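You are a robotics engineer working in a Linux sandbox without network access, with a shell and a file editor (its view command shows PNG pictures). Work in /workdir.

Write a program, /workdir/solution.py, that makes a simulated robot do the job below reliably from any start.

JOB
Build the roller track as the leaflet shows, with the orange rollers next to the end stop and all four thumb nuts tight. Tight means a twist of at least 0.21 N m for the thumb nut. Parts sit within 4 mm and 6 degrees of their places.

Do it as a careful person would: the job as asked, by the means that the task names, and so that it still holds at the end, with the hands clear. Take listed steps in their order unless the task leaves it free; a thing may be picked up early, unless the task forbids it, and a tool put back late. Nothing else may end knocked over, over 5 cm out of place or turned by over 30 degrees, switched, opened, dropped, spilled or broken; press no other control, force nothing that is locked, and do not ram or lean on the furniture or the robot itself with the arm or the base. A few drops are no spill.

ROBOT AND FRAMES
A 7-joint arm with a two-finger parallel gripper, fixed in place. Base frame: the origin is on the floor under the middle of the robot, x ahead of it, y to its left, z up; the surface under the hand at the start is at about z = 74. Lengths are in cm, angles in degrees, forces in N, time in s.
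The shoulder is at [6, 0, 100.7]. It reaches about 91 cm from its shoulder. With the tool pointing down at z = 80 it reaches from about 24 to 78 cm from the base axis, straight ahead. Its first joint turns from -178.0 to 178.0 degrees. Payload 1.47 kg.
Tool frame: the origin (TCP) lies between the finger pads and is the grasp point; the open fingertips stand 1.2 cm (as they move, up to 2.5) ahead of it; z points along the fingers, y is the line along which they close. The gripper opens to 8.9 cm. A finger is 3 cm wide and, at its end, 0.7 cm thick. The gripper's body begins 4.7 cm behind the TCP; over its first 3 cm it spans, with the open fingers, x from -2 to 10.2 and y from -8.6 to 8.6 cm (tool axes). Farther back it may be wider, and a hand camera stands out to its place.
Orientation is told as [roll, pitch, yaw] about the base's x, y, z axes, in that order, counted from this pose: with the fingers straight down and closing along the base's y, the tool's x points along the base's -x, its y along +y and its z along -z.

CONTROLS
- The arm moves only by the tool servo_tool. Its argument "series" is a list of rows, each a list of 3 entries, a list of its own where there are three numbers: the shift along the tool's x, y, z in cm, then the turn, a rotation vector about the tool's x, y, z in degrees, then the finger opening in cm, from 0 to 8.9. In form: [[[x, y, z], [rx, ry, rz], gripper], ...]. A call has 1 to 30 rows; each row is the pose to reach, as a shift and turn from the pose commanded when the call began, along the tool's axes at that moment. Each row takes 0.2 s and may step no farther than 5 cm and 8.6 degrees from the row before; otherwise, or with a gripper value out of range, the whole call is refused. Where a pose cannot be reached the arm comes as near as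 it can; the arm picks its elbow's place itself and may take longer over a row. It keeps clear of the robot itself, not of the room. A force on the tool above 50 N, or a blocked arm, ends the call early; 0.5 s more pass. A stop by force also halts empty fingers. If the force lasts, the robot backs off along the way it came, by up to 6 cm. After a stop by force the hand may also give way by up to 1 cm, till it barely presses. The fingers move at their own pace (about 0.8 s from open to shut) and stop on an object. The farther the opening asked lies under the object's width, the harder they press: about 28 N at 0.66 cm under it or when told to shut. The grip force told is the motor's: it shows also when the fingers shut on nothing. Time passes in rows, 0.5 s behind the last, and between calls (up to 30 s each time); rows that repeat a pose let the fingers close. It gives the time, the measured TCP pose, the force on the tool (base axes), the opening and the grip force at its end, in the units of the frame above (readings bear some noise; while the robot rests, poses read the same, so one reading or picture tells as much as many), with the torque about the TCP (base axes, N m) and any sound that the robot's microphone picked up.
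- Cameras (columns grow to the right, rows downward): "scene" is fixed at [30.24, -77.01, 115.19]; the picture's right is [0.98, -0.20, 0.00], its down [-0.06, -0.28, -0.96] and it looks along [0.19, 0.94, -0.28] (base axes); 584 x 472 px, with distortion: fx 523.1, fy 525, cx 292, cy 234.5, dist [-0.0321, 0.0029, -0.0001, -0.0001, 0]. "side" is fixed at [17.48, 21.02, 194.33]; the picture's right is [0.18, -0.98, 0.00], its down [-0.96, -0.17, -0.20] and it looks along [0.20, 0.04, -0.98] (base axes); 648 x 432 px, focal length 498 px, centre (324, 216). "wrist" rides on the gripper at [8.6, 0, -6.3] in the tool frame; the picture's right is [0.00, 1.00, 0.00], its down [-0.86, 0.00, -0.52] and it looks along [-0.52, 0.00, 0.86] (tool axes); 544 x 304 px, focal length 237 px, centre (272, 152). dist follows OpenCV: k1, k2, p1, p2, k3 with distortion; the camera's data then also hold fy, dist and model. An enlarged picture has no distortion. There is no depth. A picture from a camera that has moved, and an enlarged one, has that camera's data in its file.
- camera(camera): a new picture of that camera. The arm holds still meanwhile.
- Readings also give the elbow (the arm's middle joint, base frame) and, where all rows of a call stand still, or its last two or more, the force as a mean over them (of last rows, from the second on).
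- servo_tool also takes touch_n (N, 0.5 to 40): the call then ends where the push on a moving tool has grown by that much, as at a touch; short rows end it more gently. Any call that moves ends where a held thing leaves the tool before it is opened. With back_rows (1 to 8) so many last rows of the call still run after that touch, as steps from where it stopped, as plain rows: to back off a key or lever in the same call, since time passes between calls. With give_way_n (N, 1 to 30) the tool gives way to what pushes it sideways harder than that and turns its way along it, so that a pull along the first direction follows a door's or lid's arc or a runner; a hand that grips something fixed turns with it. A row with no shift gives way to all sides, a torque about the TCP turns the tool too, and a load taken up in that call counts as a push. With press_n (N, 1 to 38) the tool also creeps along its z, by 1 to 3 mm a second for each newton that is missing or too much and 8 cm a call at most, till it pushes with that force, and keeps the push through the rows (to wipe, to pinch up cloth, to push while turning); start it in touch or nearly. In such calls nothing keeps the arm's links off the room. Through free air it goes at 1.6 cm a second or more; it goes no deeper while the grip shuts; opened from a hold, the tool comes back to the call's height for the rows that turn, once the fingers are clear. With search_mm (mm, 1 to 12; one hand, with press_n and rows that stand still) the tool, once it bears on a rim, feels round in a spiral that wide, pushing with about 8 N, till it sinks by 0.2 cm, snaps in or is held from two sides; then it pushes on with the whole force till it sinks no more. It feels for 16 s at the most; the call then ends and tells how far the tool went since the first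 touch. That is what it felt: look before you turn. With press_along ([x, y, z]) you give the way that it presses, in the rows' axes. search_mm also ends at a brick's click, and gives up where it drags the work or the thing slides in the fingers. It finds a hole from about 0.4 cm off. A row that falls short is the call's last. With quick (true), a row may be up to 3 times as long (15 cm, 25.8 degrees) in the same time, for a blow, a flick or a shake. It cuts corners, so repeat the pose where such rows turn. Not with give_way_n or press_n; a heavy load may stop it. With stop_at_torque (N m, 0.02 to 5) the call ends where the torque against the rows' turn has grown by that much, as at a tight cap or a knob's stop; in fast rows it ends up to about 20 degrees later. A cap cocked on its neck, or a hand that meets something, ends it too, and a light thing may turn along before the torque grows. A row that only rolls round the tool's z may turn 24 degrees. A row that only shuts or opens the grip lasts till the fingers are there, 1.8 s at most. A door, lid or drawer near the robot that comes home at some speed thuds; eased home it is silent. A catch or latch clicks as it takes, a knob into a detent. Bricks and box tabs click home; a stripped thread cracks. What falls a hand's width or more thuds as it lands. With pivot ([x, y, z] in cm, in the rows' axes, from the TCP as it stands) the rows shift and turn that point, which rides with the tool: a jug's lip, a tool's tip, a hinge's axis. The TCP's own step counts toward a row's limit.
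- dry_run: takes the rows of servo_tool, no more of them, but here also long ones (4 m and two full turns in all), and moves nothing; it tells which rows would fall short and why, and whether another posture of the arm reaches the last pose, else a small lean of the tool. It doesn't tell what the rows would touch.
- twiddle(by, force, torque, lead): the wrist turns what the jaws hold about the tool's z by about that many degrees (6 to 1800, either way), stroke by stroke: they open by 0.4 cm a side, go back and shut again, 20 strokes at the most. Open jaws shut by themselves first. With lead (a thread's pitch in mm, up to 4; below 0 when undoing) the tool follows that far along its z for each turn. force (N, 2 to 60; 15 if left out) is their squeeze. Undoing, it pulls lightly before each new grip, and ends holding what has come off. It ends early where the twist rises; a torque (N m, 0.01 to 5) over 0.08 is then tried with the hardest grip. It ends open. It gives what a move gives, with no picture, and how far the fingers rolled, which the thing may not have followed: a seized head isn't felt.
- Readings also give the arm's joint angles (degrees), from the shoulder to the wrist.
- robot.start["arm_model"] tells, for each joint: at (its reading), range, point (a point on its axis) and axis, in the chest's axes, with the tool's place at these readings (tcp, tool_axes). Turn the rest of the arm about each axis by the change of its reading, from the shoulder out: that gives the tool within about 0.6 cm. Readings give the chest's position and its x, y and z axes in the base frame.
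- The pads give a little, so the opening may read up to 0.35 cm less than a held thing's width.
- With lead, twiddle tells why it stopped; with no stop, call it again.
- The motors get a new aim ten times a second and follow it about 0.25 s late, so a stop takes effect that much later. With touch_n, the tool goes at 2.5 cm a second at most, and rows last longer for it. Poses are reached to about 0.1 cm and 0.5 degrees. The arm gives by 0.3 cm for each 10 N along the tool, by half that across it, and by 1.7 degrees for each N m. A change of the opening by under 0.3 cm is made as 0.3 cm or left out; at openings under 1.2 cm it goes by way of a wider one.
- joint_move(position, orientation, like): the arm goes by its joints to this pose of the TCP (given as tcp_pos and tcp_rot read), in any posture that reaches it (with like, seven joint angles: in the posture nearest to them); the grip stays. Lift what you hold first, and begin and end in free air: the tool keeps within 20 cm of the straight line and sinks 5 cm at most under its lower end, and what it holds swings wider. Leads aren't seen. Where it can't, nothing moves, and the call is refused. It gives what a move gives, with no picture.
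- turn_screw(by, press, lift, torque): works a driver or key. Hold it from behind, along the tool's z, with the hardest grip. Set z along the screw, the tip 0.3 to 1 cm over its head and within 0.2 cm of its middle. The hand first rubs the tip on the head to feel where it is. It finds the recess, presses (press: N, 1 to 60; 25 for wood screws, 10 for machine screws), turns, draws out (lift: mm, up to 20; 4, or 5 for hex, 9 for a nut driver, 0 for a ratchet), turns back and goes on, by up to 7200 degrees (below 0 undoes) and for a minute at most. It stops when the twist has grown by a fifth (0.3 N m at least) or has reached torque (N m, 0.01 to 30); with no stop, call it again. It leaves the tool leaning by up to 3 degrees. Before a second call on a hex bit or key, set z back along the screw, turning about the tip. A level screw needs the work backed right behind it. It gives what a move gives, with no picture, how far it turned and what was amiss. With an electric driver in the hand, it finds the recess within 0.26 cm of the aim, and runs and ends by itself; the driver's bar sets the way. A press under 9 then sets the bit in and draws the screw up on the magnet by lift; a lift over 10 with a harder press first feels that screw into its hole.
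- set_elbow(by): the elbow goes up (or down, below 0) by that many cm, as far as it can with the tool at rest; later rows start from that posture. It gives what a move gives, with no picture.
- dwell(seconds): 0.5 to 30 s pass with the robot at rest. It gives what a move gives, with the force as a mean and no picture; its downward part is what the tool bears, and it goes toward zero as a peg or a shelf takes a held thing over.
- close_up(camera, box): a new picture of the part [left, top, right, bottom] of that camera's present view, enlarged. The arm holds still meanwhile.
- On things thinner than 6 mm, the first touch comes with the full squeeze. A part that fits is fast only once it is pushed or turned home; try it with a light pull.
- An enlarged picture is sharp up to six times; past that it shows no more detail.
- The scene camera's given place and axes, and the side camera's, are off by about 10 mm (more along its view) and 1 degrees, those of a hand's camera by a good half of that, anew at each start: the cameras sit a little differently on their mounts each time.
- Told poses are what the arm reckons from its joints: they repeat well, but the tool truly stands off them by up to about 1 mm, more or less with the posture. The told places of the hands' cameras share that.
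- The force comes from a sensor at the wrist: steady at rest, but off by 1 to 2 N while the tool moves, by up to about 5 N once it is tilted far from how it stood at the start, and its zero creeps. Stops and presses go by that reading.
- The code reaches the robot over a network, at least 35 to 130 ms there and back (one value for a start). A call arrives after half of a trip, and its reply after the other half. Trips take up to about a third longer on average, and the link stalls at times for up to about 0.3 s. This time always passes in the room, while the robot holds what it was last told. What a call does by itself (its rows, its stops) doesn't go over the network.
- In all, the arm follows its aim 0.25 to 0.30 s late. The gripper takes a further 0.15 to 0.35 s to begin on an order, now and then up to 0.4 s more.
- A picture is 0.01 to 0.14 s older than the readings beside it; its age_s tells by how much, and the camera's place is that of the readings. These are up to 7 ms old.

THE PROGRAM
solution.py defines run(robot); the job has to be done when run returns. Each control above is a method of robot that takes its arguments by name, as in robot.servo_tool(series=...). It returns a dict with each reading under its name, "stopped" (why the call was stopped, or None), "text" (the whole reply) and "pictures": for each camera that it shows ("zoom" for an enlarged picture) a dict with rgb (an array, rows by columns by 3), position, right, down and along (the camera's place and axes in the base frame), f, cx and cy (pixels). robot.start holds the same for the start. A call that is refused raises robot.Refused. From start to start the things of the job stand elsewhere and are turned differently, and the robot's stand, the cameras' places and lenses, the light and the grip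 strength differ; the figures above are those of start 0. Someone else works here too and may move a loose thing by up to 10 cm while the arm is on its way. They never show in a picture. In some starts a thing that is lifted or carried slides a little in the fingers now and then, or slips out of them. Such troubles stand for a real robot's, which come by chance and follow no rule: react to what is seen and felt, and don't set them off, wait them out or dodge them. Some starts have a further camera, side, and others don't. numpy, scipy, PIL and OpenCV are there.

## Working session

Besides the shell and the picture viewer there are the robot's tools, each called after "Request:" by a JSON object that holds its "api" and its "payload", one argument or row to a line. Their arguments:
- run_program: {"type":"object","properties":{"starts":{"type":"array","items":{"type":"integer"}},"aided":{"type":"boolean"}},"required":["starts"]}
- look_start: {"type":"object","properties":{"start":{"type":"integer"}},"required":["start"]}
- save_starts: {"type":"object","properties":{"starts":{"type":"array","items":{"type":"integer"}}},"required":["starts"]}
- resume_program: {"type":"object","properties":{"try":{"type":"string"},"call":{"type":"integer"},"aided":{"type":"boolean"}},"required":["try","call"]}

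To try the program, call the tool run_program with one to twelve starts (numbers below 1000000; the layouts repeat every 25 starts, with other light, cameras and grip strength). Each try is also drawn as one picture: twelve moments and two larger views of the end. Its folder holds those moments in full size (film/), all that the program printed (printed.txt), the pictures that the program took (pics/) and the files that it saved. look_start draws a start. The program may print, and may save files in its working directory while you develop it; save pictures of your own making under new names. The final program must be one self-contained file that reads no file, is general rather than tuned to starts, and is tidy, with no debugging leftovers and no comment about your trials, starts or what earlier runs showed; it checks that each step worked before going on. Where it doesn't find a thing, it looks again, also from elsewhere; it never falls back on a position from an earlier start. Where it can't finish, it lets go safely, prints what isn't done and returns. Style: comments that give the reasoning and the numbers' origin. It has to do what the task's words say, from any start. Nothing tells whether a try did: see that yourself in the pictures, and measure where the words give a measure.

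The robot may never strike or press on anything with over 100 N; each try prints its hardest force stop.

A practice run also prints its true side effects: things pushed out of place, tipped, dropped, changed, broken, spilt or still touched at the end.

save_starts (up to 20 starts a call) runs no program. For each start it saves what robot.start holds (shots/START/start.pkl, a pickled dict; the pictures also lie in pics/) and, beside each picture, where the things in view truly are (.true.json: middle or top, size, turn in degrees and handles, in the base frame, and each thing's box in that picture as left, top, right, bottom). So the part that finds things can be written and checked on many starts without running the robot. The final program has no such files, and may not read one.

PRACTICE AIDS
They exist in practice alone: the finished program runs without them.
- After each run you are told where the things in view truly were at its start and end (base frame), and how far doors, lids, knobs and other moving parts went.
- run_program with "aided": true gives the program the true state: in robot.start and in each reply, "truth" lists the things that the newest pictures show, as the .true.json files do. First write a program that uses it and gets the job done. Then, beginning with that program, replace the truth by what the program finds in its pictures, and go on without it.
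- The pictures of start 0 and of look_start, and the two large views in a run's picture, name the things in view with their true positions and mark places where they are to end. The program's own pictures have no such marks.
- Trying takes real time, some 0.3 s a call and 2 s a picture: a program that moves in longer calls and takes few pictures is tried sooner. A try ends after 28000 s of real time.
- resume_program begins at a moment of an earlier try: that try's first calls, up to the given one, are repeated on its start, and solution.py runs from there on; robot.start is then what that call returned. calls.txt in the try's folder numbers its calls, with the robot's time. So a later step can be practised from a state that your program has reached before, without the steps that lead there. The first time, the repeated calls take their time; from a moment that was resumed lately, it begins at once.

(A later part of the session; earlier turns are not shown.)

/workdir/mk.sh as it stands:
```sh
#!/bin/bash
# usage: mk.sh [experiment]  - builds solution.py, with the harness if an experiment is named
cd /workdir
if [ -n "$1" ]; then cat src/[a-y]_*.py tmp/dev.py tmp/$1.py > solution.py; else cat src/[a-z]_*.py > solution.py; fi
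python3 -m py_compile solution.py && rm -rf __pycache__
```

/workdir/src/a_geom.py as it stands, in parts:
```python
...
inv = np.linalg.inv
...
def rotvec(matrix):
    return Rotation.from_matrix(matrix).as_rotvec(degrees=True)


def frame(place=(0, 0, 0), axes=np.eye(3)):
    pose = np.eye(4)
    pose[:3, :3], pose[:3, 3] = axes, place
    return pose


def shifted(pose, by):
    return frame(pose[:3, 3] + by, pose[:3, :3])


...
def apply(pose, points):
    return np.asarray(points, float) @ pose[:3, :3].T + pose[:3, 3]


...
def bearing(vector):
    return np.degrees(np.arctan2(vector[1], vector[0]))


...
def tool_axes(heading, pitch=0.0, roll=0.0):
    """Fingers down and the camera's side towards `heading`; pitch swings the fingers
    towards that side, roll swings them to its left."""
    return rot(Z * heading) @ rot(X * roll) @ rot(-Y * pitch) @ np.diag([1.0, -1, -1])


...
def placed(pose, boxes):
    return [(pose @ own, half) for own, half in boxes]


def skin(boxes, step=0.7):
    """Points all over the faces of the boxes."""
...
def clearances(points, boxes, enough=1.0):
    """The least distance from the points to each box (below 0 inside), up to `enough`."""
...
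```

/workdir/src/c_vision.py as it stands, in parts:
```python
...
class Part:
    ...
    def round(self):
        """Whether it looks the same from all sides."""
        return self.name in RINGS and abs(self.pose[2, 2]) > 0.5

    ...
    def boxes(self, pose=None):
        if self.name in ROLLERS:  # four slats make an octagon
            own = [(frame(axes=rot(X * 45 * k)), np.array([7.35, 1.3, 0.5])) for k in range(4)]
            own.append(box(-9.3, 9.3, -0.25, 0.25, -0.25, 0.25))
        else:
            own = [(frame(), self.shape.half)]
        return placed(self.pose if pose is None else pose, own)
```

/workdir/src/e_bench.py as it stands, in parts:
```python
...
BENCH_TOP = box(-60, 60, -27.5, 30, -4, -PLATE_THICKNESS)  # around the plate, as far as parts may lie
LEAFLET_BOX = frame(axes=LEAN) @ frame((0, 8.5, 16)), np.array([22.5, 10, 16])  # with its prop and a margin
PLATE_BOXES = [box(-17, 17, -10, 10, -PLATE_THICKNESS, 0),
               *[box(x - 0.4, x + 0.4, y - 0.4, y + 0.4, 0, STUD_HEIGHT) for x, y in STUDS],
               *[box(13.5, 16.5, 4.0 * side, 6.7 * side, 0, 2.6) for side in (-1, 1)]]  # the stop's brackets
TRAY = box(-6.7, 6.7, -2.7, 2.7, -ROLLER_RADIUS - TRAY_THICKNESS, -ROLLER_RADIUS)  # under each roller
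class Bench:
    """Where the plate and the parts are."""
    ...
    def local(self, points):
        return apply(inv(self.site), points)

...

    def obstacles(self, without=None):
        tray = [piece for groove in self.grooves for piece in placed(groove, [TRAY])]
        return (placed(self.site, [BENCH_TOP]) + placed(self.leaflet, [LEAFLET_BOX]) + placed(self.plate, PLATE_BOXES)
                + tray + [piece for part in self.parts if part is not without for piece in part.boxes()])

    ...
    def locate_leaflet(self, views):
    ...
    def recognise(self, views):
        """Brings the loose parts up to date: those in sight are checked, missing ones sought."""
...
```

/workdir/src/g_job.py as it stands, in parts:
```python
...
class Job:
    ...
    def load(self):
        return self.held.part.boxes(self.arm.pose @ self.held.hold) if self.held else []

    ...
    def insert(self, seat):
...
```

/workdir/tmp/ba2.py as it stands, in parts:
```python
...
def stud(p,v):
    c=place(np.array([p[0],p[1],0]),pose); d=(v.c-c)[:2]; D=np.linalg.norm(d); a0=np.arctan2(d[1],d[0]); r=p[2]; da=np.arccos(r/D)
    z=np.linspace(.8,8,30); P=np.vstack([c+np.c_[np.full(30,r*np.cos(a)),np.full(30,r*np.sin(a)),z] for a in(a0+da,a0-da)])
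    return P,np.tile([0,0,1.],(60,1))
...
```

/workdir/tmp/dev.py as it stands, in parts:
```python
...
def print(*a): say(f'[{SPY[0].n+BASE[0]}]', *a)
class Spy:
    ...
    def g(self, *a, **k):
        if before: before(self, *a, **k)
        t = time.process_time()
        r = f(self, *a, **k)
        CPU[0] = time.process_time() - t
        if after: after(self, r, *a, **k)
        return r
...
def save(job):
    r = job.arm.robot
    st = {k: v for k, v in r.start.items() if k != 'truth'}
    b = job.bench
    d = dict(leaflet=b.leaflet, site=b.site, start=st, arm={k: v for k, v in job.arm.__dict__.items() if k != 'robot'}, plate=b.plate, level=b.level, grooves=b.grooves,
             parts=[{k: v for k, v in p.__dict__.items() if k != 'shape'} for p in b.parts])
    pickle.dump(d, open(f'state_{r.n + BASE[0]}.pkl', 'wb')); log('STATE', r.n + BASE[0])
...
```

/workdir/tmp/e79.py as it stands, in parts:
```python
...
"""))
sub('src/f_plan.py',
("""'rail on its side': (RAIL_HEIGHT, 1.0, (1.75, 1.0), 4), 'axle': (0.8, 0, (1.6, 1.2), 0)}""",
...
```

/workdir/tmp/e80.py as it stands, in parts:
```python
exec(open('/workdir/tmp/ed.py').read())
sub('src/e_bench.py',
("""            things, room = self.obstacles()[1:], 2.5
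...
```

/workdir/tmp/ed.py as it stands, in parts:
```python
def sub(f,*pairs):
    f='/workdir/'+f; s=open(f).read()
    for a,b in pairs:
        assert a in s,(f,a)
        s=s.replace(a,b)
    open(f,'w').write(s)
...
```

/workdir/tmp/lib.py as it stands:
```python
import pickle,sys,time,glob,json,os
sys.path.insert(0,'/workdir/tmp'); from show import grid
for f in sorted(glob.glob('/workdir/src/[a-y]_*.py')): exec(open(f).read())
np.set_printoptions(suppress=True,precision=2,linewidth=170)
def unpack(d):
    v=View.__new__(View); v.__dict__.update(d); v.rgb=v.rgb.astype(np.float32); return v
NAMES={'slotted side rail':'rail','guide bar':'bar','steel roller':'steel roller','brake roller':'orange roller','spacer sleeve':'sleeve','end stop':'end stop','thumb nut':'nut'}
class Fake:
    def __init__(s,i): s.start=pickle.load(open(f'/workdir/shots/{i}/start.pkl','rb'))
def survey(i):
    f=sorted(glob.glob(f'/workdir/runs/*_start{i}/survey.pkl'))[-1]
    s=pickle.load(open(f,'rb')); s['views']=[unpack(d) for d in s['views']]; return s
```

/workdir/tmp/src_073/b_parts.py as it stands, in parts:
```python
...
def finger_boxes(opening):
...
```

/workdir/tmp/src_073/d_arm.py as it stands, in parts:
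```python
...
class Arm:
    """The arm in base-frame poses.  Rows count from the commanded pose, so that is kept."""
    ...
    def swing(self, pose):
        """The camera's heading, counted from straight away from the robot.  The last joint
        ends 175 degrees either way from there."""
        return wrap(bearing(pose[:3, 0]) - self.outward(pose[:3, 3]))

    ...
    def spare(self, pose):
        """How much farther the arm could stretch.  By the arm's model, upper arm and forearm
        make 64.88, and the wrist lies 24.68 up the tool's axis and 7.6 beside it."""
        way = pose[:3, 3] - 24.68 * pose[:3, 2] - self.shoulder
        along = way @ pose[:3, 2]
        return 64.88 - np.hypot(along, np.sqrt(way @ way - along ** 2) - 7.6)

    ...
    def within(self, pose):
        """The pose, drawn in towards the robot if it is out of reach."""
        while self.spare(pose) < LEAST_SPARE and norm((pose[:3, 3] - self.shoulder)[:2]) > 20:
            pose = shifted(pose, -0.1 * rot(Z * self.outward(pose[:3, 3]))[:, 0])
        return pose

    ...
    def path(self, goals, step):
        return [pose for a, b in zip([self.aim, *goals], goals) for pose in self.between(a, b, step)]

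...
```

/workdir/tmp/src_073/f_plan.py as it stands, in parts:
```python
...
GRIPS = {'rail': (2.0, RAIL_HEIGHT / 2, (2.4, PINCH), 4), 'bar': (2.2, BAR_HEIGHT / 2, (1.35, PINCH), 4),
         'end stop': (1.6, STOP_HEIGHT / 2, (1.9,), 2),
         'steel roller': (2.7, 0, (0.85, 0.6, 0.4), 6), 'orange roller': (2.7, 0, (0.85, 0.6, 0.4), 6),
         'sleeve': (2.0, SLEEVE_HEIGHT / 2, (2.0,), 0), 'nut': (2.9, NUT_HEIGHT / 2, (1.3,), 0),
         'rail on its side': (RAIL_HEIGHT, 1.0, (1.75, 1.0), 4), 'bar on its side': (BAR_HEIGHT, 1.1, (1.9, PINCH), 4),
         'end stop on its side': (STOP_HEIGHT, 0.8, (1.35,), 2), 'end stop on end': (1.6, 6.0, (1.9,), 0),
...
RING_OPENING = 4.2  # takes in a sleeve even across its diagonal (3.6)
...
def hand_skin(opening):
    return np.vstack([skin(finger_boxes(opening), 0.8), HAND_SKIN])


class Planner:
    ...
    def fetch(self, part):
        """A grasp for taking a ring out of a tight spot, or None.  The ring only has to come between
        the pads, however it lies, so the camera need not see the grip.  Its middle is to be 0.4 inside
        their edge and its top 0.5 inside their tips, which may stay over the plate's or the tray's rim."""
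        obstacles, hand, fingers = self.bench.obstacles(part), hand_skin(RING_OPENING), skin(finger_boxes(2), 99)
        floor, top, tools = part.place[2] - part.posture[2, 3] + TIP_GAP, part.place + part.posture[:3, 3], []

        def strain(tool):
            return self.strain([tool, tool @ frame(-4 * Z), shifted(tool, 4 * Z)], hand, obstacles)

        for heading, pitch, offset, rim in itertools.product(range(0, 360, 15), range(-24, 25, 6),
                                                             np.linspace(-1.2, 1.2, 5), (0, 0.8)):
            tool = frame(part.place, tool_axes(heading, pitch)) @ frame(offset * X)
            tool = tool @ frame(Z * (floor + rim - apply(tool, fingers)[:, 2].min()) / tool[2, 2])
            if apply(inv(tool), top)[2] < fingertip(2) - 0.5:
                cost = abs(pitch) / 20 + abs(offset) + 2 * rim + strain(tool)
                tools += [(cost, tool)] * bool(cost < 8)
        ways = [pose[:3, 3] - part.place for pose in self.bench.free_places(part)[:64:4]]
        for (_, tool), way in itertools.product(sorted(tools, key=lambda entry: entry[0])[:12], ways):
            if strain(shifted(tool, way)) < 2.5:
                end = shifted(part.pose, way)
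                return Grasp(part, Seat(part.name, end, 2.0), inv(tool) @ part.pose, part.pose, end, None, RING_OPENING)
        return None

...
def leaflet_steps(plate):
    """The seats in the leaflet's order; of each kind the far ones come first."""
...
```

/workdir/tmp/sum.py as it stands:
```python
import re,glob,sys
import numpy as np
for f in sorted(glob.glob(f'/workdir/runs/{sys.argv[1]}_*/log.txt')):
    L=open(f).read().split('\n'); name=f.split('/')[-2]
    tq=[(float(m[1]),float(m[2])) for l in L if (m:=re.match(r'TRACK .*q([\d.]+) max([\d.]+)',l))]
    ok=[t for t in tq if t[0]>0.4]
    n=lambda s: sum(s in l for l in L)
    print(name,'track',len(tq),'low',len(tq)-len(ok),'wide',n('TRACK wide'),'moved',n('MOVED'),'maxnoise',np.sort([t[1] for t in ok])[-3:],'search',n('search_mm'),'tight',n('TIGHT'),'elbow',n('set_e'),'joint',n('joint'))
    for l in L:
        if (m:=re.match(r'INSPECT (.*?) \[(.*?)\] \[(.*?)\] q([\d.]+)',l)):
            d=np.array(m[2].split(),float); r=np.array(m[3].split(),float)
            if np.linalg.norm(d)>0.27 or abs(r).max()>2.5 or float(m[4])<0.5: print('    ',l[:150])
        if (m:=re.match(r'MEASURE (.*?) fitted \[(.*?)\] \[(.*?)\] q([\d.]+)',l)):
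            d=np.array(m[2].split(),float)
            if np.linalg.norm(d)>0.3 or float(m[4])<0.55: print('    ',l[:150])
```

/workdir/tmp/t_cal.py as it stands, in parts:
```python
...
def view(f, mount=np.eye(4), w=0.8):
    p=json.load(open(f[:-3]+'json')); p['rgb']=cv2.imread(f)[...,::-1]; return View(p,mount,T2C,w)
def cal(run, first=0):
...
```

```bash
cd /workdir; for r in 074_start311 074_start18; do grep -n -B1 -A1 "left the tool" runs/$r/log.txt | head -3 | cut -c1-200; awk '/left the tool/{f=1} f&&/PLAN|ERRAND|FETCH/{print; n++} n>3{exit}' runs/$r/log.txt | cut -c1-200; done; python3 tmp/sum.py 074; ./mk.sh; awk 'length>120 {print FILENAME": "FNR}' solution.py; rm -rf tmp/src_075; cp -r src tmp/src_075; md5sum solution.py
```

```text
431-INSPECT nut [-0.09  0.04 -0.05] [-0.04 -0.12 -0.  ] q0.90 
432:  #455 t926 servo 30  p[23.12 -8.97  4.36] F[0.0, 0.0, -0.2] M[0.0, 0.0, -0.02] w0.0 g19.3 J[-55, 33, 16, 103, -12, 46, 67] stopped in row 15: the held thing left the tool
433:SAY [455] Trouble: stopped in row 15: the held thing left the tool; the commanded pose is now the measured one
PLAN nut at [ 22.88 -14.9    0.  ] p-0 tip[ 0.    0.   -0.53] r0/0 sw-1/-65 o4.1 cpu0.2
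PLAN nut at [ -5.62 -15.7    0.  ] p-0 tip[ 0.    0.   -0.53] r0/0 sw-122/89 o4.1 cpu2.8
PLAN nut at [  0.8  -14.95   0.  ] p5 tip[ 0.1   0.   -0.39] r0/0 sw52/-57 o4.1 cpu1.6
372-INSPECT nut [-0.15  0.01  0.03] [ 0.13 -0.38  0.  ] q0.93 
373:  #397 t803 servo 30  p[-13.   -16.24   5.26] F[-0.1, 0.2, 0.0] M[-0.02, -0.04, -0.02] w0.0 g14.6 J[13, 13, 12, 131, -4, 37, -17] stopped in row 7: the held thing left the tool
374:SAY [397] Trouble: stopped in row 7: the held thing left the tool; the commanded pose is now the measured one
PLAN nut at [-12.42 -20.6    0.  ] p-0 tip[ 0.    0.   -0.53] r0/0 sw18/72 o4.1 cpu0.4
PLAN nut at [ 12.96 -22.17   0.  ] p-0 tip[ 0.    0.   -0.53] r0/0 sw-4/-82 o4.1 cpu0.7
PLAN nut at [-18.31 -25.1    0.  ] p-0 tip[ 0.    0.   -0.53] r0/0 sw-7/67 o4.1 cpu0.2
PLAN nut at [ -2.08 -24.44   0.  ] p-0 tip[ 0.    0.   -0.53] r0/0 sw1/-80 o4.1 cpu0.6
074_start14 track 19 low 0 wide 0 moved 0 maxnoise [0.11 0.12 0.13] search 1 tight 0 elbow 7 joint 1
     INSPECT rail [-0.    0.   -0.51] [ 0.07 -0.13  0.01] q0.94 TRUE[ 0.05  0.11 -0.42] yaw90.0 tilt0
     INSPECT orange roller [ 0.   -0.   -0.31] [-0.   -0.   -0.27] q0.73 TRUE[ 0.14 -0.07 -0.28] yaw-61.0 tilt90
074_start18 track 19 low 0 wide 0 moved 0 maxnoise [0.13 0.13 0.14] search 1 tight 0 elbow 15 joint 1
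     INSPECT steel roller [-0.01  0.02 -0.29] [ 0.    0.   -0.16] q0.72 TRUE[-0.08 -0.04 -0.26] yaw-107.0 tilt90
074_start309 track 19 low 0 wide 0 moved 0 maxnoise [0.13 0.15 0.17] search 1 tight 0 elbow 21 joint 2
     INSPECT rail [-0.31 -0.   -0.23] [-0.03  3.84  0.22] q0.76 TRUE[-0.06  0.12 -0.03] yaw-90.0 tilt2
     INSPECT rail [ 0.28 -0.01  0.24] [ 0.04 -1.01 -0.18] q0.99 TRUE[ 0.01 -0.24  0.21] yaw-90.0 tilt0
     INSPECT orange roller [ 0.01  0.   -0.38] [ 0.   -0.    0.03] q0.83 TRUE[-0.09 -0.01 -0.52] yaw162.0 tilt91
     INSPECT sleeve [-0.02  0.   -0.01] [-0.02  3.03  0.  ] q0.78 TRUE[-0.06  0.03 -0.08] yaw174.0 tilt2
074_start311 track 19 low 0 wide 0 moved 0 maxnoise [0.13 0.15 0.24] search 3 tight 0 elbow 30 joint 2
     INSPECT steel roller [ 0.04  0.01 -0.32] [-0.    0.   -0.11] q0.72 TRUE[ 0.05 -0.02 -0.31] yaw85.0 tilt90
     INSPECT nut [-0. -0. -0.] [ 0.  0. -0.] q0.00 
3f2ca42926bb6176885a47854a3e9abe  solution.py
```

```bash
cd /workdir; grep -n -B8 -A12 "q0.00" runs/074_start311/log.txt | cut -c1-190
```

```text
500-  #540 t1082 servo 26  p[  0.42 -16.15  14.02] F[-0.2, 0.6, -0.3] M[-0.06, -0.03, -0.05] w4.07 g0.2 J[-32, -20, 11, 157, 9, 23, -7] 
501-RECOGNISE 19 cpu3.2
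502-PLAN nut at [  0.8  -14.95   0.  ] p5 tip[ 0.1   0.   -0.39] r0/0 sw52/-57 o4.1 cpu1.6
503-  #545 t1092 servo 20  p[  1.06 -15.32   6.08] F[0.0, 0.4, 0.1] M[-0.05, 0.01, -0.04] w4.07 g0.1 J[-22, 2, -1, 145, 8, 30, -60] 
504-MEASURE nut loose [-0.02 -0.04  0.  ] [0. 0. 0.] q1.00 
505-  #547 t1093 servo 4  p[  0.99 -15.25   5.56] F[-0.1, 0.3, -0.1] M[-0.03, -0.01, -0.02] w4.07 g0.1 J[-22, 3, -1, 146, 8, 28, -60] 
506-  #548 t1096 servo 12 {'touch_n': 5} p[  0.83 -15.06   2.1 ] F[-0.4, -0.1, -0.1] M[0.04, -0.07, -0.02] w4.07 g0.0 J[-22, 9, -1, 146, 10, 23, -61] 
507-  #549 t1098 servo 4  p[  0.84 -15.05   2.11] F[-0.3, 0.0, 0.1] M[0.03, -0.06, -0.03] w2.99 g27.8 J[-22, 9, -1, 146, 10, 23, -61] 
508:INSPECT nut [-0. -0. -0.] [ 0.  0. -0.] q0.00 
509-  #551 t1106 servo 30  p[ 19.76 -16.02   6.31] F[-0.2, 0.2, -0.3] M[-0.01, -0.02, -0.03] w2.99 g27.2 J[-22, 17, -20, 126, 5, 34, 37] 
510-  #552 t1109 servo 13  p[14.96 -8.5  13.47] F[-0.2, 0.4, -0.3] M[-0.04, -0.03, -0.02] w2.99 g27.7 J[-13, 15, -20, 114, 2, 49, 56] 
511-TRACK  [0.01 0.04 0.  ] [0.  0.  0.1] q0.71 max0.07 cpu0.3
512-INSPECT nut [ 0.02  0.03 -0.04] [ 0.06 -0.53  0.  ] q0.93 
513-  #555 t1111 servo 4  p[14.93 -8.51 13.37] F[-0.3, 0.2, -0.2] M[-0.01, -0.06, -0.03] w2.99 g28.5 J[-13, 15, -20, 114, 2, 49, 57] 
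514-  #556 t1113 servo 12 {'touch_n': 5} p[14.86 -8.48 11.86] F[-0.1, 0.2, -0.1] M[0.02, -0.04, -0.01] w2.99 g28.0 J[-13, 16, -20, 115, 2, 46, 57] stopped in row 10: the force on the tool ch
515-INSPECT nut [ 0.03  0.03 -0.04] [ 0.06 -0.24  0.  ] q0.92 
516-LOWER h0.75 [-0.02  0.01]
517-  #558 t1115 servo 4  p[14.85 -8.48 11.86] F[-0.2, 0.1, -0.1] M[0.0, -0.03, -0.02] w3.49 g0.0 J[-13, 16, -20, 115, 2, 46, 57] 
518-  #559 t1117 servo 7  p[14.56 -8.5  15.81] F[0.0, 0.3, -0.2] M[-0.01, -0.01, -0.02] w3.49 g0.0 J[-12, 13, -20, 113, 0, 52, 58] 
519-MEASURE nut fitted [-0.04  0.01 -0.02] [ 0.  0. -0.] q0.95 1 
520-  #561 t1122 servo 22  p[-1.08 -4.04 40.21] F[-0.3, 0.0, -0.2] M[0.03, -0.06, -0.02] w3.49 g0.0 J[3, -19, -15, 118, -8, 50, 6] 
```

Request:
{"api": "run_program", "payload": {
  "starts": [21,22,23,24,600]
}}

```text
start 21: the program ran to its end; ended at 2164 s after 934 calls; force stops 0; side effects: none; picture: runs/075_start21/film.png
truly, at the start (base frame, cm): slotted side rail middle [62.5, 13.5, 75.8], turned 0.0 degrees; guide bar middle [70.5, 30.0, 74.8], turned 16.0 degrees; slotted side rail middle [63.1, 18.7, 75.8], turned -6.0 degrees; guide bar middle [65.3, 44.2, 74.8], turned 168.0 degrees; steel roller middle [55.0, -43.2, 76.2], turned 0.0 degrees; steel roller middle [65.6, -41.4, 76.2], turned 0.0 degrees; steel roller middle [71.0, -40.5, 76.2], turned 0.0 degrees; steel roller middle [81.6, -38.7, 76.2], turned 0.0 degrees; brake roller middle [60.3, -42.3, 76.2], turned 0.0 degrees; brake roller middle [76.3, -39.6, 76.2], turned 0.0 degrees; spacer sleeve middle [46.9, -19.2, 75.5], turned -123.0 degrees; spacer sleeve middle [48.5, -25.8, 75.5], turned 133.0 degrees; spacer sleeve middle [53.0, -24.3, 75.5],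 turned 115.0 degrees; spacer sleeve middle [52.3, 1.9, 75.5], turned -150.0 degrees; end stop middle [43.9, -34.8, 77.1], turned 162.0 degrees; thumb nut middle [42.7, 16.3, 74.8], turned -67.0 degrees
truly, at the end (base frame, cm): slotted side rail middle [77.1, -9.0, 76.6], turned -90.0 degrees; guide bar middle [77.0, -9.0, 82.2], turned -90.0 degrees; slotted side rail middle [60.1, -9.0, 76.6], turned -90.0 degrees; guide bar middle [60.0, -9.0, 82.2], turned 90.0 degrees; steel roller middle [68.7, 2.6, 77.5], turned -90.0 degrees; steel roller middle [68.7, -2.1, 77.5], turned -90.0 degrees; steel roller middle [68.7, -6.7, 77.5], turned -90.0 degrees; steel roller middle [68.6, -11.3, 77.5], turned -90.0 degrees; brake roller middle [68.5, -15.9, 77.5], turned -90.0 degrees; brake roller middle [68.6, -20.5, 77.5], turned -90.0 degrees; spacer sleeve middle [60.1, 6.0, 79.9], turned -93.0 degrees; spacer sleeve middle [60.0, -24.0, 79.9], turned 145.0 degrees; spacer sleeve middle [77.0, -24.0, 79.9], turned 130.0 degrees; spacer sleeve middle [77.0, 6.0, 79.9], turned -151.0 degrees; end stop middle [68.6, -24.0, 77.9], turned -90.0 degrees; thumb nut middle [60.0, 6.0, 83.8], turned -45.0 degrees
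The track is built; its nuts bear 0.55, 0.42, 0.41, 0.42 N m.

start 22: the program ran to its end; ended at 919 s after 443 calls; force stops 0; side effects: none; picture: runs/075_start22/film.png
truly, at the start (base frame, cm): slotted side rail middle [60.6, 26.9, 75.8], turned 1.0 degrees; guide bar middle [59.5, 41.3, 74.8], turned 0.0 degrees; slotted side rail middle [60.0, 36.4, 75.8], turned -1.0 degrees; guide bar middle [67.6, 48.7, 74.8], turned 11.0 degrees; steel roller middle [44.7, -28.4, 76.2], turned 0.0 degrees; steel roller middle [55.4, -28.9, 76.2], turned 0.0 degrees; steel roller middle [60.8, -29.2, 76.2], turned 0.0 degrees; steel roller middle [71.6, -29.8, 76.2], turned 0.0 degrees; brake roller middle [50.0, -28.6, 76.2], turned 0.0 degrees; brake roller middle [66.2, -29.5, 76.2], turned 0.0 degrees; spacer sleeve middle [48.9, 4.8, 75.5], turned -64.0 degrees; spacer sleeve middle [77.5, -6.7, 75.5], turned 23.0 degrees; spacer sleeve middle [38.2, 34.7, 75.5], turned 160.0 degrees; spacer sleeve middle [43.1, 14.3, 75.5], turned 91.0 degrees; end stop middle [44.4, -15.1, 77.1], turned 84.0 degrees; thumb nut middle [46.6, 22.2, 74.8], turned -106.0 degrees
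truly, at the end (base frame, cm): slotted side rail middle [72.0, 6.0, 76.6], turned 90.0 degrees; guide bar middle [59.5, 41.3, 74.8], turned 0.0 degrees; slotted side rail middle [55.1, 6.0, 76.6], turned 90.0 degrees; guide bar middle [67.6, 48.7, 74.8], turned 11.0 degrees; steel roller middle [63.6, 17.5, 77.5], turned -90.0 degrees; steel roller middle [63.5, 12.9, 77.5], turned -90.0 degrees; steel roller middle [63.6, 8.3, 77.5], turned -90.0 degrees; steel roller middle [63.6, 3.6, 77.5], turned -90.0 degrees; brake roller middle [63.6, -1.0, 77.5], turned -90.0 degrees; brake roller middle [63.6, -5.5, 77.5], turned -90.0 degrees; spacer sleeve middle [72.0, 21.0, 79.9], turned -53.0 degrees; spacer sleeve middle [77.5, -6.7, 75.5], turned 23.0 degrees; spacer sleeve middle [38.2, 34.7, 75.5], turned 160.0 degrees; spacer sleeve middle [43.1, 14.3, 75.5], turned 91.0 degrees; end stop middle [63.5, -9.0, 77.9], turned 90.0 degrees; thumb nut middle [46.6, 22.2, 74.8], turned -106.0 degrees
Trouble: the sleeve cannot be gripped as its place needs
Trouble: the sleeve cannot be gripped as its place needs
Trouble: the sleeve cannot be gripped as its place needs
Trouble: the sleeve cannot be gripped as its place needs
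Trouble: the sleeve cannot be gripped as its place needs
Trouble: the sleeve cannot be gripped as its place needs
Stopped: six tries at one step have failed
Not done: fit sleeve, fit sleeve, fit sleeve, fit bar, fit bar, fit nut, fit nut, fit nut, fit nut

start 23: the program ran to its end; ended at 2232 s after 1020 calls; force stops 0; side effects: none; picture: runs/075_start23/film.png
truly, at the start (base frame, cm): slotted side rail middle [49.9, 39.1, 75.8], turned 5.0 degrees; guide bar middle [52.5, 25.2, 74.8], turned 0.0 degrees; slotted side rail middle [66.4, 18.6, 75.8], turned 9.0 degrees; guide bar middle [54.9, 29.7, 74.8], turned 1.0 degrees; steel roller middle [36.8, -43.9, 76.2], turned 0.0 degrees; steel roller middle [47.6, -43.7, 76.2], turned 0.0 degrees; steel roller middle [53.0, -43.6, 76.2], turned 0.0 degrees; steel roller middle [63.8, -43.4, 76.2], turned 0.0 degrees; brake roller middle [42.2, -43.8, 76.2], turned 0.0 degrees; brake roller middle [58.4, -43.5, 76.2], turned 0.0 degrees; spacer sleeve middle [36.3, 13.1, 75.5], turned -20.0 degrees; spacer sleeve middle [33.0, -2.5, 75.5], turned 141.0 degrees; spacer sleeve middle [40.3, -26.2, 75.5], turned -23.0 degrees; spacer sleeve middle [42.0, 4.3, 75.5], turned 168.0 degrees; end stop middle [40.1, -18.9, 77.1], turned 51.0 degrees; thumb nut middle [38.3, 20.4, 74.8], turned 20.0 degrees
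truly, at the end (base frame, cm): slotted side rail middle [67.0, -9.0, 76.6], turned -90.0 degrees; guide bar middle [66.9, -9.1, 82.2], turned -90.0 degrees; slotted side rail middle [49.9, -9.0, 76.6], turned -90.0 degrees; guide bar middle [49.9, -9.1, 82.2], turned -90.0 degrees; steel roller middle [58.4, 2.5, 77.5], turned -90.0 degrees; steel roller middle [58.3, -2.1, 77.5], turned -90.0 degrees; steel roller middle [58.5, -6.7, 77.5], turned -90.0 degrees; steel roller middle [58.5, -11.3, 77.5], turned -90.0 degrees; brake roller middle [58.4, -15.9, 77.5], turned -90.0 degrees; brake roller middle [58.4, -20.5, 77.5], turned -90.0 degrees; spacer sleeve middle [50.0, 6.0, 79.9], turned -14.0 degrees; spacer sleeve middle [49.9, -24.0, 79.9], turned 126.0 degrees; spacer sleeve middle [67.0, -24.0, 79.9], turned -8.0 degrees; spacer sleeve middle [67.0, 6.0, 79.9], turned -177.0 degrees; end stop middle [58.4, -24.0, 77.9], turned 90.0 degrees; thumb nut middle [49.9, -24.0, 83.8], turned -143.0 degrees
Trouble: the sleeve is no longer where it was
The track is built; its nuts bear 0.34, 0.32, 0.42, 0.39 N m.

start 24: the program ran to its end; ended at 2247 s after 968 calls; force stops 0; side effects: none; picture: runs/075_start24/film.png
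truly, at the start (base frame, cm): slotted side rail middle [59.9, 21.6, 75.8], turned -2.0 degrees; guide bar middle [55.9, 32.1, 74.8], turned 0.0 degrees; slotted side rail middle [60.6, 27.0, 75.8], turned 4.0 degrees; guide bar middle [56.2, 40.9, 74.8], turned -180.0 degrees; steel roller middle [51.7, -31.5, 76.2], turned 0.0 degrees; steel roller middle [61.7, -35.5, 76.2], turned 0.0 degrees; steel roller middle [66.7, -37.5, 76.2], turned 0.0 degrees; steel roller middle [76.8, -41.4, 76.2], turned 0.0 degrees; brake roller middle [56.7, -33.5, 76.2], turned 0.0 degrees; brake roller middle [71.8, -39.4, 76.2], turned 0.0 degrees; spacer sleeve middle [39.9, 10.7, 75.5], turned -26.0 degrees; spacer sleeve middle [48.9, 5.1, 75.5], turned -5.0 degrees; spacer sleeve middle [38.9, 27.3, 75.5], turned 40.0 degrees; spacer sleeve middle [39.3, -15.3, 75.5], turned -9.0 degrees; end stop middle [44.8, -13.4, 77.1], turned -167.0 degrees; thumb nut middle [40.5, 16.4, 74.8], turned 110.0 degrees
truly, at the end (base frame, cm): slotted side rail middle [72.0, 1.1, 76.6], turned 90.0 degrees; guide bar middle [72.0, 1.1, 82.2], turned 90.0 degrees; slotted side rail middle [55.0, 1.1, 76.6], turned 90.0 degrees; guide bar middle [55.0, 1.0, 82.2], turned -90.0 degrees; steel roller middle [63.5, 12.7, 77.5], turned -90.0 degrees; steel roller middle [63.5, 8.0, 77.5], turned -90.0 degrees; steel roller middle [63.4, 3.4, 77.5], turned -90.0 degrees; steel roller middle [63.4, -1.2, 77.5], turned 90.0 degrees; brake roller middle [63.4, -5.8, 77.5], turned -90.0 degrees; brake roller middle [63.4, -10.4, 77.5], turned -90.0 degrees; spacer sleeve middle [54.9, 16.0, 79.9], turned -25.0 degrees; spacer sleeve middle [72.0, 16.0, 79.9], turned 8.0 degrees; spacer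 sleeve middle [54.9, -14.0, 79.9], turned -22.0 degrees; spacer sleeve middle [71.9, -14.0, 79.9], turned 6.0 degrees; end stop middle [63.4, -13.9, 77.9], turned -90.0 degrees; thumb nut middle [55.0, 16.0, 83.8], turned 125.0 degrees
Trouble: the bar is not in the fingers
The track is built; its nuts bear 0.42, 0.47, 0.42, 0.44 N m.

start 600: the program ran to its end; ended at 2251 s after 965 calls; force stops 0; side effects: none; picture: runs/075_start600/film.png
truly, at the start (base frame, cm): slotted side rail middle [22.8, 70.9, 75.8], turned 40.0 degrees; guide bar middle [25.1, 54.0, 74.8], turned 46.0 degrees; slotted side rail middle [26.9, 48.7, 75.8], turned 47.0 degrees; guide bar middle [22.5, 60.8, 74.8], turned 44.0 degrees; steel roller middle [69.9, -10.3, 76.2], turned 0.0 degrees; steel roller middle [74.0, -0.3, 76.2], turned 0.0 degrees; steel roller middle [76.1, 4.6, 76.2], turned 0.0 degrees; steel roller middle [80.2, 14.6, 76.2], turned 0.0 degrees; brake roller middle [71.9, -5.3, 76.2], turned 0.0 degrees; brake roller middle [78.1, 9.6, 76.2], turned 0.0 degrees; spacer sleeve middle [20.8, 28.8, 75.5], turned -58.0 degrees; spacer sleeve middle [37.2, 15.3, 75.5], turned -129.0 degrees; spacer sleeve middle [34.8, 25.6, 75.5], turned 39.0 degrees; spacer sleeve middle [54.3, 6.1, 75.5], turned -62.0 degrees; end stop middle [47.7, 7.7, 77.1], turned -44.0 degrees; thumb nut middle [20.0, 34.0, 74.8], turned 136.0 degrees
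truly, at the end (base frame, cm): slotted side rail middle [45.3, 25.4, 76.6], turned -45.0 degrees; guide bar middle [57.3, 37.4, 82.2], turned -45.0 degrees; slotted side rail middle [57.2, 37.5, 76.6], turned -45.0 degrees; guide bar middle [45.2, 25.5, 82.2], turned -45.0 degrees; steel roller middle [43.1, 39.6, 77.5], turned -45.0 degrees; steel roller middle [46.4, 36.4, 77.5], turned -45.0 degrees; steel roller middle [49.7, 33.1, 77.5], turned -45.0 degrees; steel roller middle [53.0, 29.9, 77.5], turned -45.0 degrees; brake roller middle [56.1, 26.6, 77.5], turned -45.0 degrees; brake roller middle [59.3, 23.2, 77.5], turned -45.0 degrees; spacer sleeve middle [34.6, 36.1, 79.9], turned -67.0 degrees; spacer sleeve middle [55.9, 14.9, 79.9], turned -98.0 degrees; spacer sleeve middle [46.7, 48.1, 79.9], turned 13.0 degrees; spacer sleeve middle [67.9, 26.9, 79.9], turned -35.0 degrees; end stop middle [61.9, 20.9, 77.9], turned -45.0 degrees; thumb nut middle [34.6, 36.0, 83.8], turned 157.0 degrees
Trouble: the rail is no longer where it was
The track is built; its nuts bear 0.40, 0.46, 0.40, 0.34 N m.
```

```bash
cd /workdir; cat > tmp/t_22.py <<'E'
__name__='x'
exec(open('/workdir/tmp/t_cal.py').read())
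P,(plate,mount,_)=cal('075_start22')
ks=sorted(P); print(ks[:60])
views=[view(P[k],mount) for k in ks[17:41]]
arm=Arm(Fake(0)); b=Bench(arm); b.plate=b.site=plate; b.seats=leaflet_steps(plate); b.level=plate[2,3]-0.8
b.locate_leaflet(views); b.recognise(views)
print('leaflet', (inv(plate)@b.leaflet)[:3,3], rotvec((inv(plate)@b.leaflet)[:3,:3]))
for p in b.parts: print(p.name,b.local(p.place))
pickle.dump((plate,b.leaflet,b.grooves,b.level,[(p.name,p.pose) for p in b.parts]),open('/workdir/tmp/s22.pkl','wb'))
E
python3 tmp/t_22.py | tail -24; python3 - <<'E'
from PIL import Image
im=Image.open('/workdir/runs/075_start22/film.png'); im.crop((0,600,1280,1000)).save('/workdir/tmp/g.png')
E
```

```text
24 0.97 [0.47 0.04 0.24]
27 0.97 [-0.01  0.12  0.2 ]
[63.43  5.9  74.77] [0.26 0.6  0.36] [ 0.52 -0.15  0.11] 0.024942393123396054
[4, 6, 7, 9, 10, 12, 13, 15, 16, 18, 19, 21, 22, 24, 25, 27, 28, 32, 33, 34, 35, 39, 40, 41, 42, 44, 45, 46, 47, 49, 50, 51, 52, 54, 55, 56, 57, 59, 60, 61, 62, 65, 66, 67, 68, 70, 74, 76, 77, 81, 84, 87, 89, 90, 91, 92, 94, 98, 100, 101]
leaflet [-5.86 17.96 -0.8 ] [ 0.    0.   -2.83]
rail [-30.41  -3.53   1.  ]
rail [-20.88  -2.92   1.  ]
steel roller [35.82  8.12  1.35]
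steel roller [34.97 -7.98  1.35]
steel roller [35.26 -2.64  1.35]
steel roller [ 34.39 -18.88   1.35]
orange roller [ 34.69 -13.44   1.35]
orange roller [35.57  2.77  1.35]
end stop [ 20.99 -19.08   2.3 ]
sleeve [-28.75 -25.34   0.7 ]
sleeve [ -8.3  -20.39   0.7 ]
sleeve [12.67 14.    0.7 ]
sleeve [  1.19 -14.54   0.7 ]
bar [-35.29  -3.97   0.  ]
bar [-42.66   4.09   0.  ]
nut [-14.48 -22.63   0.  ]
nut [-16.14 -16.84   0.  ]
nut [ 10.58 -24.94   0.  ]
nut [ -2.03 -19.29   0.  ]
```

View /workdir/tmp/g.png

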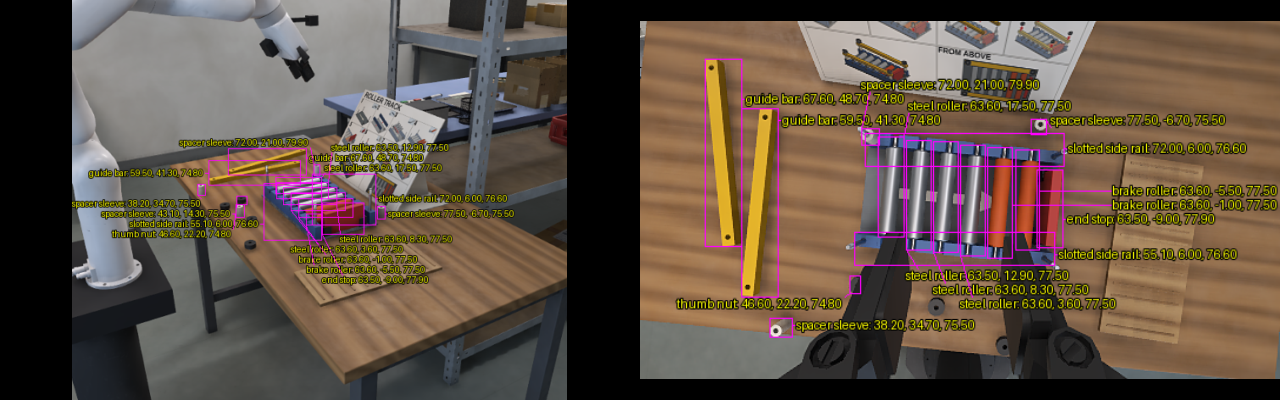

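```bash
cd /workdir; cat > tmp/t_22b.py <<'E'
exec(open('/workdir/tmp/lib.py').read())
def make():
    plate,leaflet,grooves,level,parts=pickle.load(open('/workdir/tmp/s22.pkl','rb'))
    class R: start=Fake(0).start; Refused=KeyError
    job=Job(R()); b=job.bench; b.plate=b.site=plate; b.leaflet=leaflet; b.grooves=grooves; b.level=level; b.seats=leaflet_steps(plate)
    b.parts=[Part(n,p) for n,p in parts if n in ('sleeve','bar','nut') and abs(b.local(p[:3,3])[0]-1.19)>0.5]
    for s in b.seats[:10]:
        p=Part(s.name,s.pose); p.fitted=True; b.parts.append(p); s.part=p
    return job,b,next(p for p in b.parts if b.local(p.place)[1]>12)
if __name__=='__main__':
  job,b,part=make(); arm=job.arm; ob=b.obstacles(part); fingers=skin(finger_boxes(2),99)
  hand=hand_skin(3.0); res=[]; h0=bearing(b.plate[:3,1]); t=time.time()
  for heading,pitch,roll,depth in itertools.product(range(-140,141,10),range(-40,41,10),(0,-15,15),(1.0,2.0)):
    axes=tool_axes(h0+heading,pitch,roll); top=part.place+1.5*Z
    tool=frame(top-Z*depth-axes[:,2]*2.5,axes)
    if arm.spare(tool)<0.3: continue
    c=np.min([clearances(apply(T,hand),ob) for T in (tool,tool@frame(-4*Z))],axis=0)
    c2=clearances(apply(arm.within(shifted(tool,2.5*Z)),hand),ob)
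    res.append((round(float(c[2:].min()),2),round(float(c[1]),2),round(float(c2[1:].min()),2),heading,pitch,roll,depth,round(float(arm.spare(tool)),1),round(float(arm.spare(shifted(tool,4*Z))),1),int(c[2:].argmin())))
  print(time.time()-t); print('others leaflet up heading pitch roll depth spare')
  for r in sorted(res,key=lambda r:-min(r[0],r[1]+0.0))[:25]: print(r)
  print()
  for r in sorted([r for r in res if r[5]==0],key=lambda r:-min(r[0],r[1]+0.8))[:25]: print(r)
E
python3 tmp/t_22b.py
```

```text
4.015050172805786
others leaflet up heading pitch roll depth spare
(0.35, 0.37, 0.47, -30, 0, 15, 1.0, 3.4, 3.2, 2)
(0.29, 0.33, 1.0, -70, 30, 0, 1.0, 5.4, 5.4, 21)
(0.29, 0.31, 0.66, -60, 30, 0, 1.0, 7.4, 7.5, 21)
(0.51, 0.28, 0.95, -110, 0, 15, 1.0, 7.3, 7.2, 21)
(0.28, 0.42, 1.0, 30, 10, -15, 1.0, 8.2, 8.2, 21)
(0.51, 0.28, 0.95, 70, 0, -15, 1.0, 7.3, 7.2, 21)
(0.36, 0.25, 1.0, -100, 10, 15, 1.0, 6.9, 6.8, 21)
(0.36, 0.25, 1.0, 80, -10, -15, 1.0, 6.9, 6.8, 21)
(0.18, 0.37, 1.0, -140, -10, 15, 1.0, 8.6, 8.6, 21)
(0.18, 0.34, 0.87, -130, -10, 15, 1.0, 8.8, 8.7, 21)
(0.18, 0.48, 0.55, -90, 10, 15, 1.0, 7.7, 7.6, 21)
(0.18, 0.37, 1.0, 40, 10, -15, 1.0, 8.6, 8.6, 21)
(0.18, 0.34, 0.87, 50, 10, -15, 1.0, 8.8, 8.7, 21)
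(0.18, 0.48, 0.55, 90, -10, -15, 1.0, 7.7, 7.6, 21)
(0.57, 0.17, 1.0, -140, 0, 15, 1.0, 5.5, 5.3, 21)
(0.51, 0.17, 1.0, -120, 0, 15, 1.0, 6.9, 6.8, 21)
(0.25, 0.17, 0.75, -70, 20, 0, 1.0, 4.2, 4.1, 2)
(0.51, 0.17, 1.0, 60, 0, -15, 1.0, 6.9, 6.8, 21)
(0.25, 0.17, 0.75, 110, -20, 0, 1.0, 4.2, 4.1, 2)
(0.51, 0.14, 1.0, -130, 0, 15, 1.0, 6.3, 6.1, 21)
(0.51, 0.14, 1.0, 50, 0, -15, 1.0, 6.3, 6.1, 21)
(0.43, 0.13, 1.0, -50, 40, -15, 1.0, 7.0, 7.3, 21)
(0.55, 0.09, 1.0, -110, 10, 15, 1.0, 5.8, 5.7, 21)
(0.09, 0.44, 0.15, -100, 0, 15, 1.0, 7.5, 7.4, 2)
(0.09, 0.27, 0.41, -40, 40, -15, 1.0, 9.7, 10.0, 2)

(0.91, -0.0, 1.0, -140, -10, 0, 1.0, 3.9, 3.7, 2)
(0.91, -0.1, 1.0, 40, 10, 0, 1.0, 3.9, 3.7, 2)
(1.0, -0.16, 1.0, -140, 0, 0, 1.0, 0.7, 0.4, 0)
(1.0, -0.2, 1.0, -130, 0, 0, 1.0, 0.7, 0.4, 0)
(0.88, -0.22, 1.0, -80, 20, 0, 1.0, 2.6, 2.5, 21)
(0.88, -0.22, 1.0, 100, -20, 0, 1.0, 2.6, 2.5, 21)
(0.52, -0.05, 0.95, -130, -10, 0, 1.0, 3.3, 3.1, 2)
(0.52, -0.05, 0.95, 50, 10, 0, 1.0, 3.3, 3.1, 2)
(1.0, -0.33, 0.92, -120, 0, 0, 1.0, 0.7, 0.4, 0)
(1.0, -0.33, 0.92, 60, 0, 0, 1.0, 0.7, 0.4, 0)
(0.33, -0.33, 0.92, -80, 30, 0, 1.0, 3.1, 3.1, 21)
(0.33, -0.33, 0.92, 100, -30, 0, 1.0, 3.1, 3.1, 21)
(0.29, 0.33, 1.0, -70, 30, 0, 1.0, 5.4, 5.4, 21)
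(0.29, 0.31, 0.66, -60, 30, 0, 1.0, 7.4, 7.5, 21)
(0.25, 0.17, 0.75, -70, 20, 0, 1.0, 4.2, 4.1, 2)
(0.25, 0.17, 0.75, 110, -20, 0, 1.0, 4.2, 4.1, 2)
(0.9, -0.56, 0.69, -110, 0, 0, 1.0, 0.7, 0.4, 2)
(0.9, -0.56, 0.69, 70, 0, 0, 1.0, 0.7, 0.4, 2)
(0.52, -0.6, 0.65, -90, 10, 0, 1.0, 1.0, 0.8, 2)
(0.52, -0.6, 0.65, 90, -10, 0, 1.0, 1.0, 0.8, 2)
(0.2, -0.37, 0.75, -80, 10, 0, 1.0, 1.8, 1.6, 2)
(0.2, -0.37, 0.75, 100, -10, 0, 1.0, 1.8, 1.6, 2)
(0.17, -0.63, 0.62, -100, 0, 0, 1.0, 0.7, 0.4, 2)
(0.17, -0.63, 0.62, 80, 0, 0, 1.0, 0.7, 0.4, 2)
(1.0, -0.66, 0.59, -140, 0, 0, 2.0, 0.7, 0.5, 0)
```

```bash
cd /workdir; for l in 3 9 11 14 5; do for d in runs/0[67]*_start*; do n=${d##*start}; if [ $((n%25)) = $l ] && [ -f $d/log.txt ]; then echo "$l $(grep -m1 LEAFLET $d/log.txt)"; fi; done; done | grep LEAF | cut -c1-70
python3 - <<'E'
import sys; sys.path.insert(0,'/workdir/tmp')
from ed import sub, between
sub('src/e_bench.py', ("""np.array([22.5, 10, 16])  # with its prop and a margin""", """np.array([21, 8.5, 16])  # with its prop"""),
("""    def obstacles(self, without=None):
        tray = [piece for groove in self.grooves for piece in placed(groove, [TRAY])]
        return (placed(self.site, [BENCH_TOP]) + placed(self.leaflet, [LEAFLET_BOX]) + placed(self.plate, PLATE_BOXES)
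""", """    def obstacles(self, without=None, margin=1.5):
        \"\"\"The bench, the leaflet and all else, as boxes.  The leaflet is easily knocked over, so it gets a margin.\"\"\"
        leaflet = LEAFLET_BOX[0], LEAFLET_BOX[1] + margin * (X + Y)
        tray = [piece for groove in self.grooves for piece in placed(groove, [TRAY])]
        return (placed(self.site, [BENCH_TOP]) + placed(self.leaflet, [leaflet]) + placed(self.plate, PLATE_BOXES)
"""))
sub('src/f_plan.py', ("""        their edge and its top 0.5 inside their tips, which may stay over the plate's or the tray's rim.\"\"\"
        obstacles, hand, fingers = self.bench.obstacles(part), hand_skin(RING_OPENING), skin(finger_boxes(2), 99)
""", """        their edge and its top 0.5 inside their tips.  Held higher, the hand clears the rim of the plate
        or the tray (0.8), or a stud.\"\"\"
        opening = GRIPS[part.name][0] + 1.2 if part.round else RING_OPENING
        obstacles, hand, fingers = self.bench.obstacles(part, 0.7), hand_skin(opening), skin(finger_boxes(2), 99)
"""),
("""        for heading, pitch, offset, rim in itertools.product(range(0, 360, 15), range(-24, 25, 6),
                                                             np.linspace(-1.2, 1.2, 5), (0, 0.8)):
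""", """        for heading, pitch, offset, rise in itertools.product(range(0, 360, 15), range(-30, 31, 6),
                                                              np.linspace(-1.2, 1.2, 5), (0, 0.8, 1.6)):
"""),
("(floor + rim - apply", "(floor + rise - apply"), ("+ 2 * rim + strain", "+ 2 * rise + strain"),
("part.pose, end, None, RING_OPENING)", "part.pose, end, None, opening)"))
E
cat > tmp/t_22c.py <<'E'
__name__='x'; exec(open('/workdir/tmp/t_22b.py').read())
job,b,part=make(); P=job.planner
for xy in [(12.67,14.0),(12.5,14.2),(12.9,13.8),(0,14),(-8,14.5),(8,13),(-14,14),(18,14)]:
    part.pose=b.plate@frame((*xy,0.7)); t=time.time(); g=P.fetch(part)
    if g is None: print(xy,None); continue
    T=g.start@inv(g.hold); c=clearances(apply(T,hand_skin(g.opening)),b.obstacles(part,0),3.)
    print(xy,f'{time.time()-t:.0f}s','sw',round(job.arm.swing(T)),'p',round(np.degrees(np.arcsin(T[2,0]))),'top in tool',apply(g.hold,1.5*Z),'leaflet',c[1].round(2),'others',c[2:].min().round(2),'spare',round(job.arm.spare(T),1),b.local(g.end[:3,3]))
E
python3 tmp/t_22c.py; ./mk.sh x9
```

```text
3 LEAFLET [-3.86 20.98 -0.8 ] [ 0.    0.   -1.39] 0.8052631578947368
3 LEAFLET [-3.86 21.01 -0.8 ] [ 0.    0.   -1.41] 0.8219895287958116
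3 LEAFLET [-3.87 20.92 -0.8 ] [ 0.    0.   -1.35] 0.8272251308900523
3 LEAFLET [-3.67 20.96 -0.8 ] [ 0.    0.   -1.43] 0.7916666666666666
9 LEAFLET [ 3.75 18.78 -0.8 ] [ 0.    0.   -3.54] 0.7927461139896373
9 LEAFLET [ 3.81 18.74 -0.8 ] [ 0.    0.   -3.56] 0.7604166666666666
9 LEAFLET [ 3.74 18.73 -0.8 ] [ 0.    0.   -3.59] 0.7958115183246073
9 LEAFLET [ 3.94 18.74 -0.8 ] [ 0.    0.   -3.62] 0.7628865979381443
9 LEAFLET [ 3.81 18.77 -0.8 ] [ 0.   0.  -3.6] 0.7602040816326531
11 LEAFLET [ 0.38 16.   -0.8 ] [0.   0.   2.95] 0.8429319371727748
11 LEAFLET [ 0.09 15.97 -0.8 ] [0.   0.   3.02] 0.806282722513089
11 LEAFLET [ 0.17 15.97 -0.8 ] [0.   0.   3.04] 0.7948717948717948
11 LEAFLET [ 0.17 15.98 -0.8 ] [0.   0.   2.97] 0.8082901554404145
11 LEAFLET [ 0.35 15.94 -0.8 ] [0.   0.   2.92] 0.7905759162303665
11 LEAFLET [ 0.17 15.95 -0.8 ] [0.   0.   2.95] 0.7905759162303665
14 LEAFLET [10.12 17.06 -0.8 ] [0.   0.   4.73] 0.7397959183673469
14 LEAFLET [10.14 17.07 -0.8 ] [0.  0.  4.7] 0.7473684210526316
5 LEAFLET [ 2.46 20.87 -0.8 ] [0.   0.   2.09] 0.8802083333333334
5 LEAFLET [ 2.46 20.88 -0.8 ] [0.   0.   2.02] 0.7938144329896907
5 LEAFLET [ 2.25 20.75 -0.8 ] [0.   0.   2.07] 0.7916666666666666
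(12.67, 14.0) 11s sw 66 p 6 top in tool [ 0.16 -0.    0.67] leaflet 0.89 others 0.51 spare 1.9 [-24.  -17.    0.7]
(12.5, 14.2) 9s sw -70 p 18 top in tool [0.46 0.   1.07] leaflet 0.96 others 0.49 spare 3.0 [-24.  -17.    0.7]
(12.9, 13.8) 8s sw 66 p 6 top in tool [ 0.16 -0.    0.67] leaflet 1.05 others 0.31 spare 2.0 [-24.  -17.    0.7]
(0, 14) 8s sw -20 p 18 top in tool [0.46 0.   0.23] leaflet 1.46 others 0.93 spare 8.1 [-24.  -17.    0.7]
(-8, 14.5) 7s sw -56 p 12 top in tool [0.31 0.   0.04] leaflet 1.07 others 0.66 spare 2.1 [-24.  -17.    0.7]
(8, 13) 10s sw -88 p 0 top in tool [0.  0.  0.5] leaflet 1.38 others 0.55 spare 2.0 [-24.  -17.    0.7]
(-14, 14) 4s sw 75 p 24 top in tool [0.61 0.   0.42] leaflet 0.82 others 0.57 spare 0.4 [-24.  -17.    0.7]
(18, 14) 4s sw 70 p 24 top in tool [0.61 0.   0.42] leaflet 2.54 others 0.53 spare 3.0 [ 22.  -11.    0.7]
```

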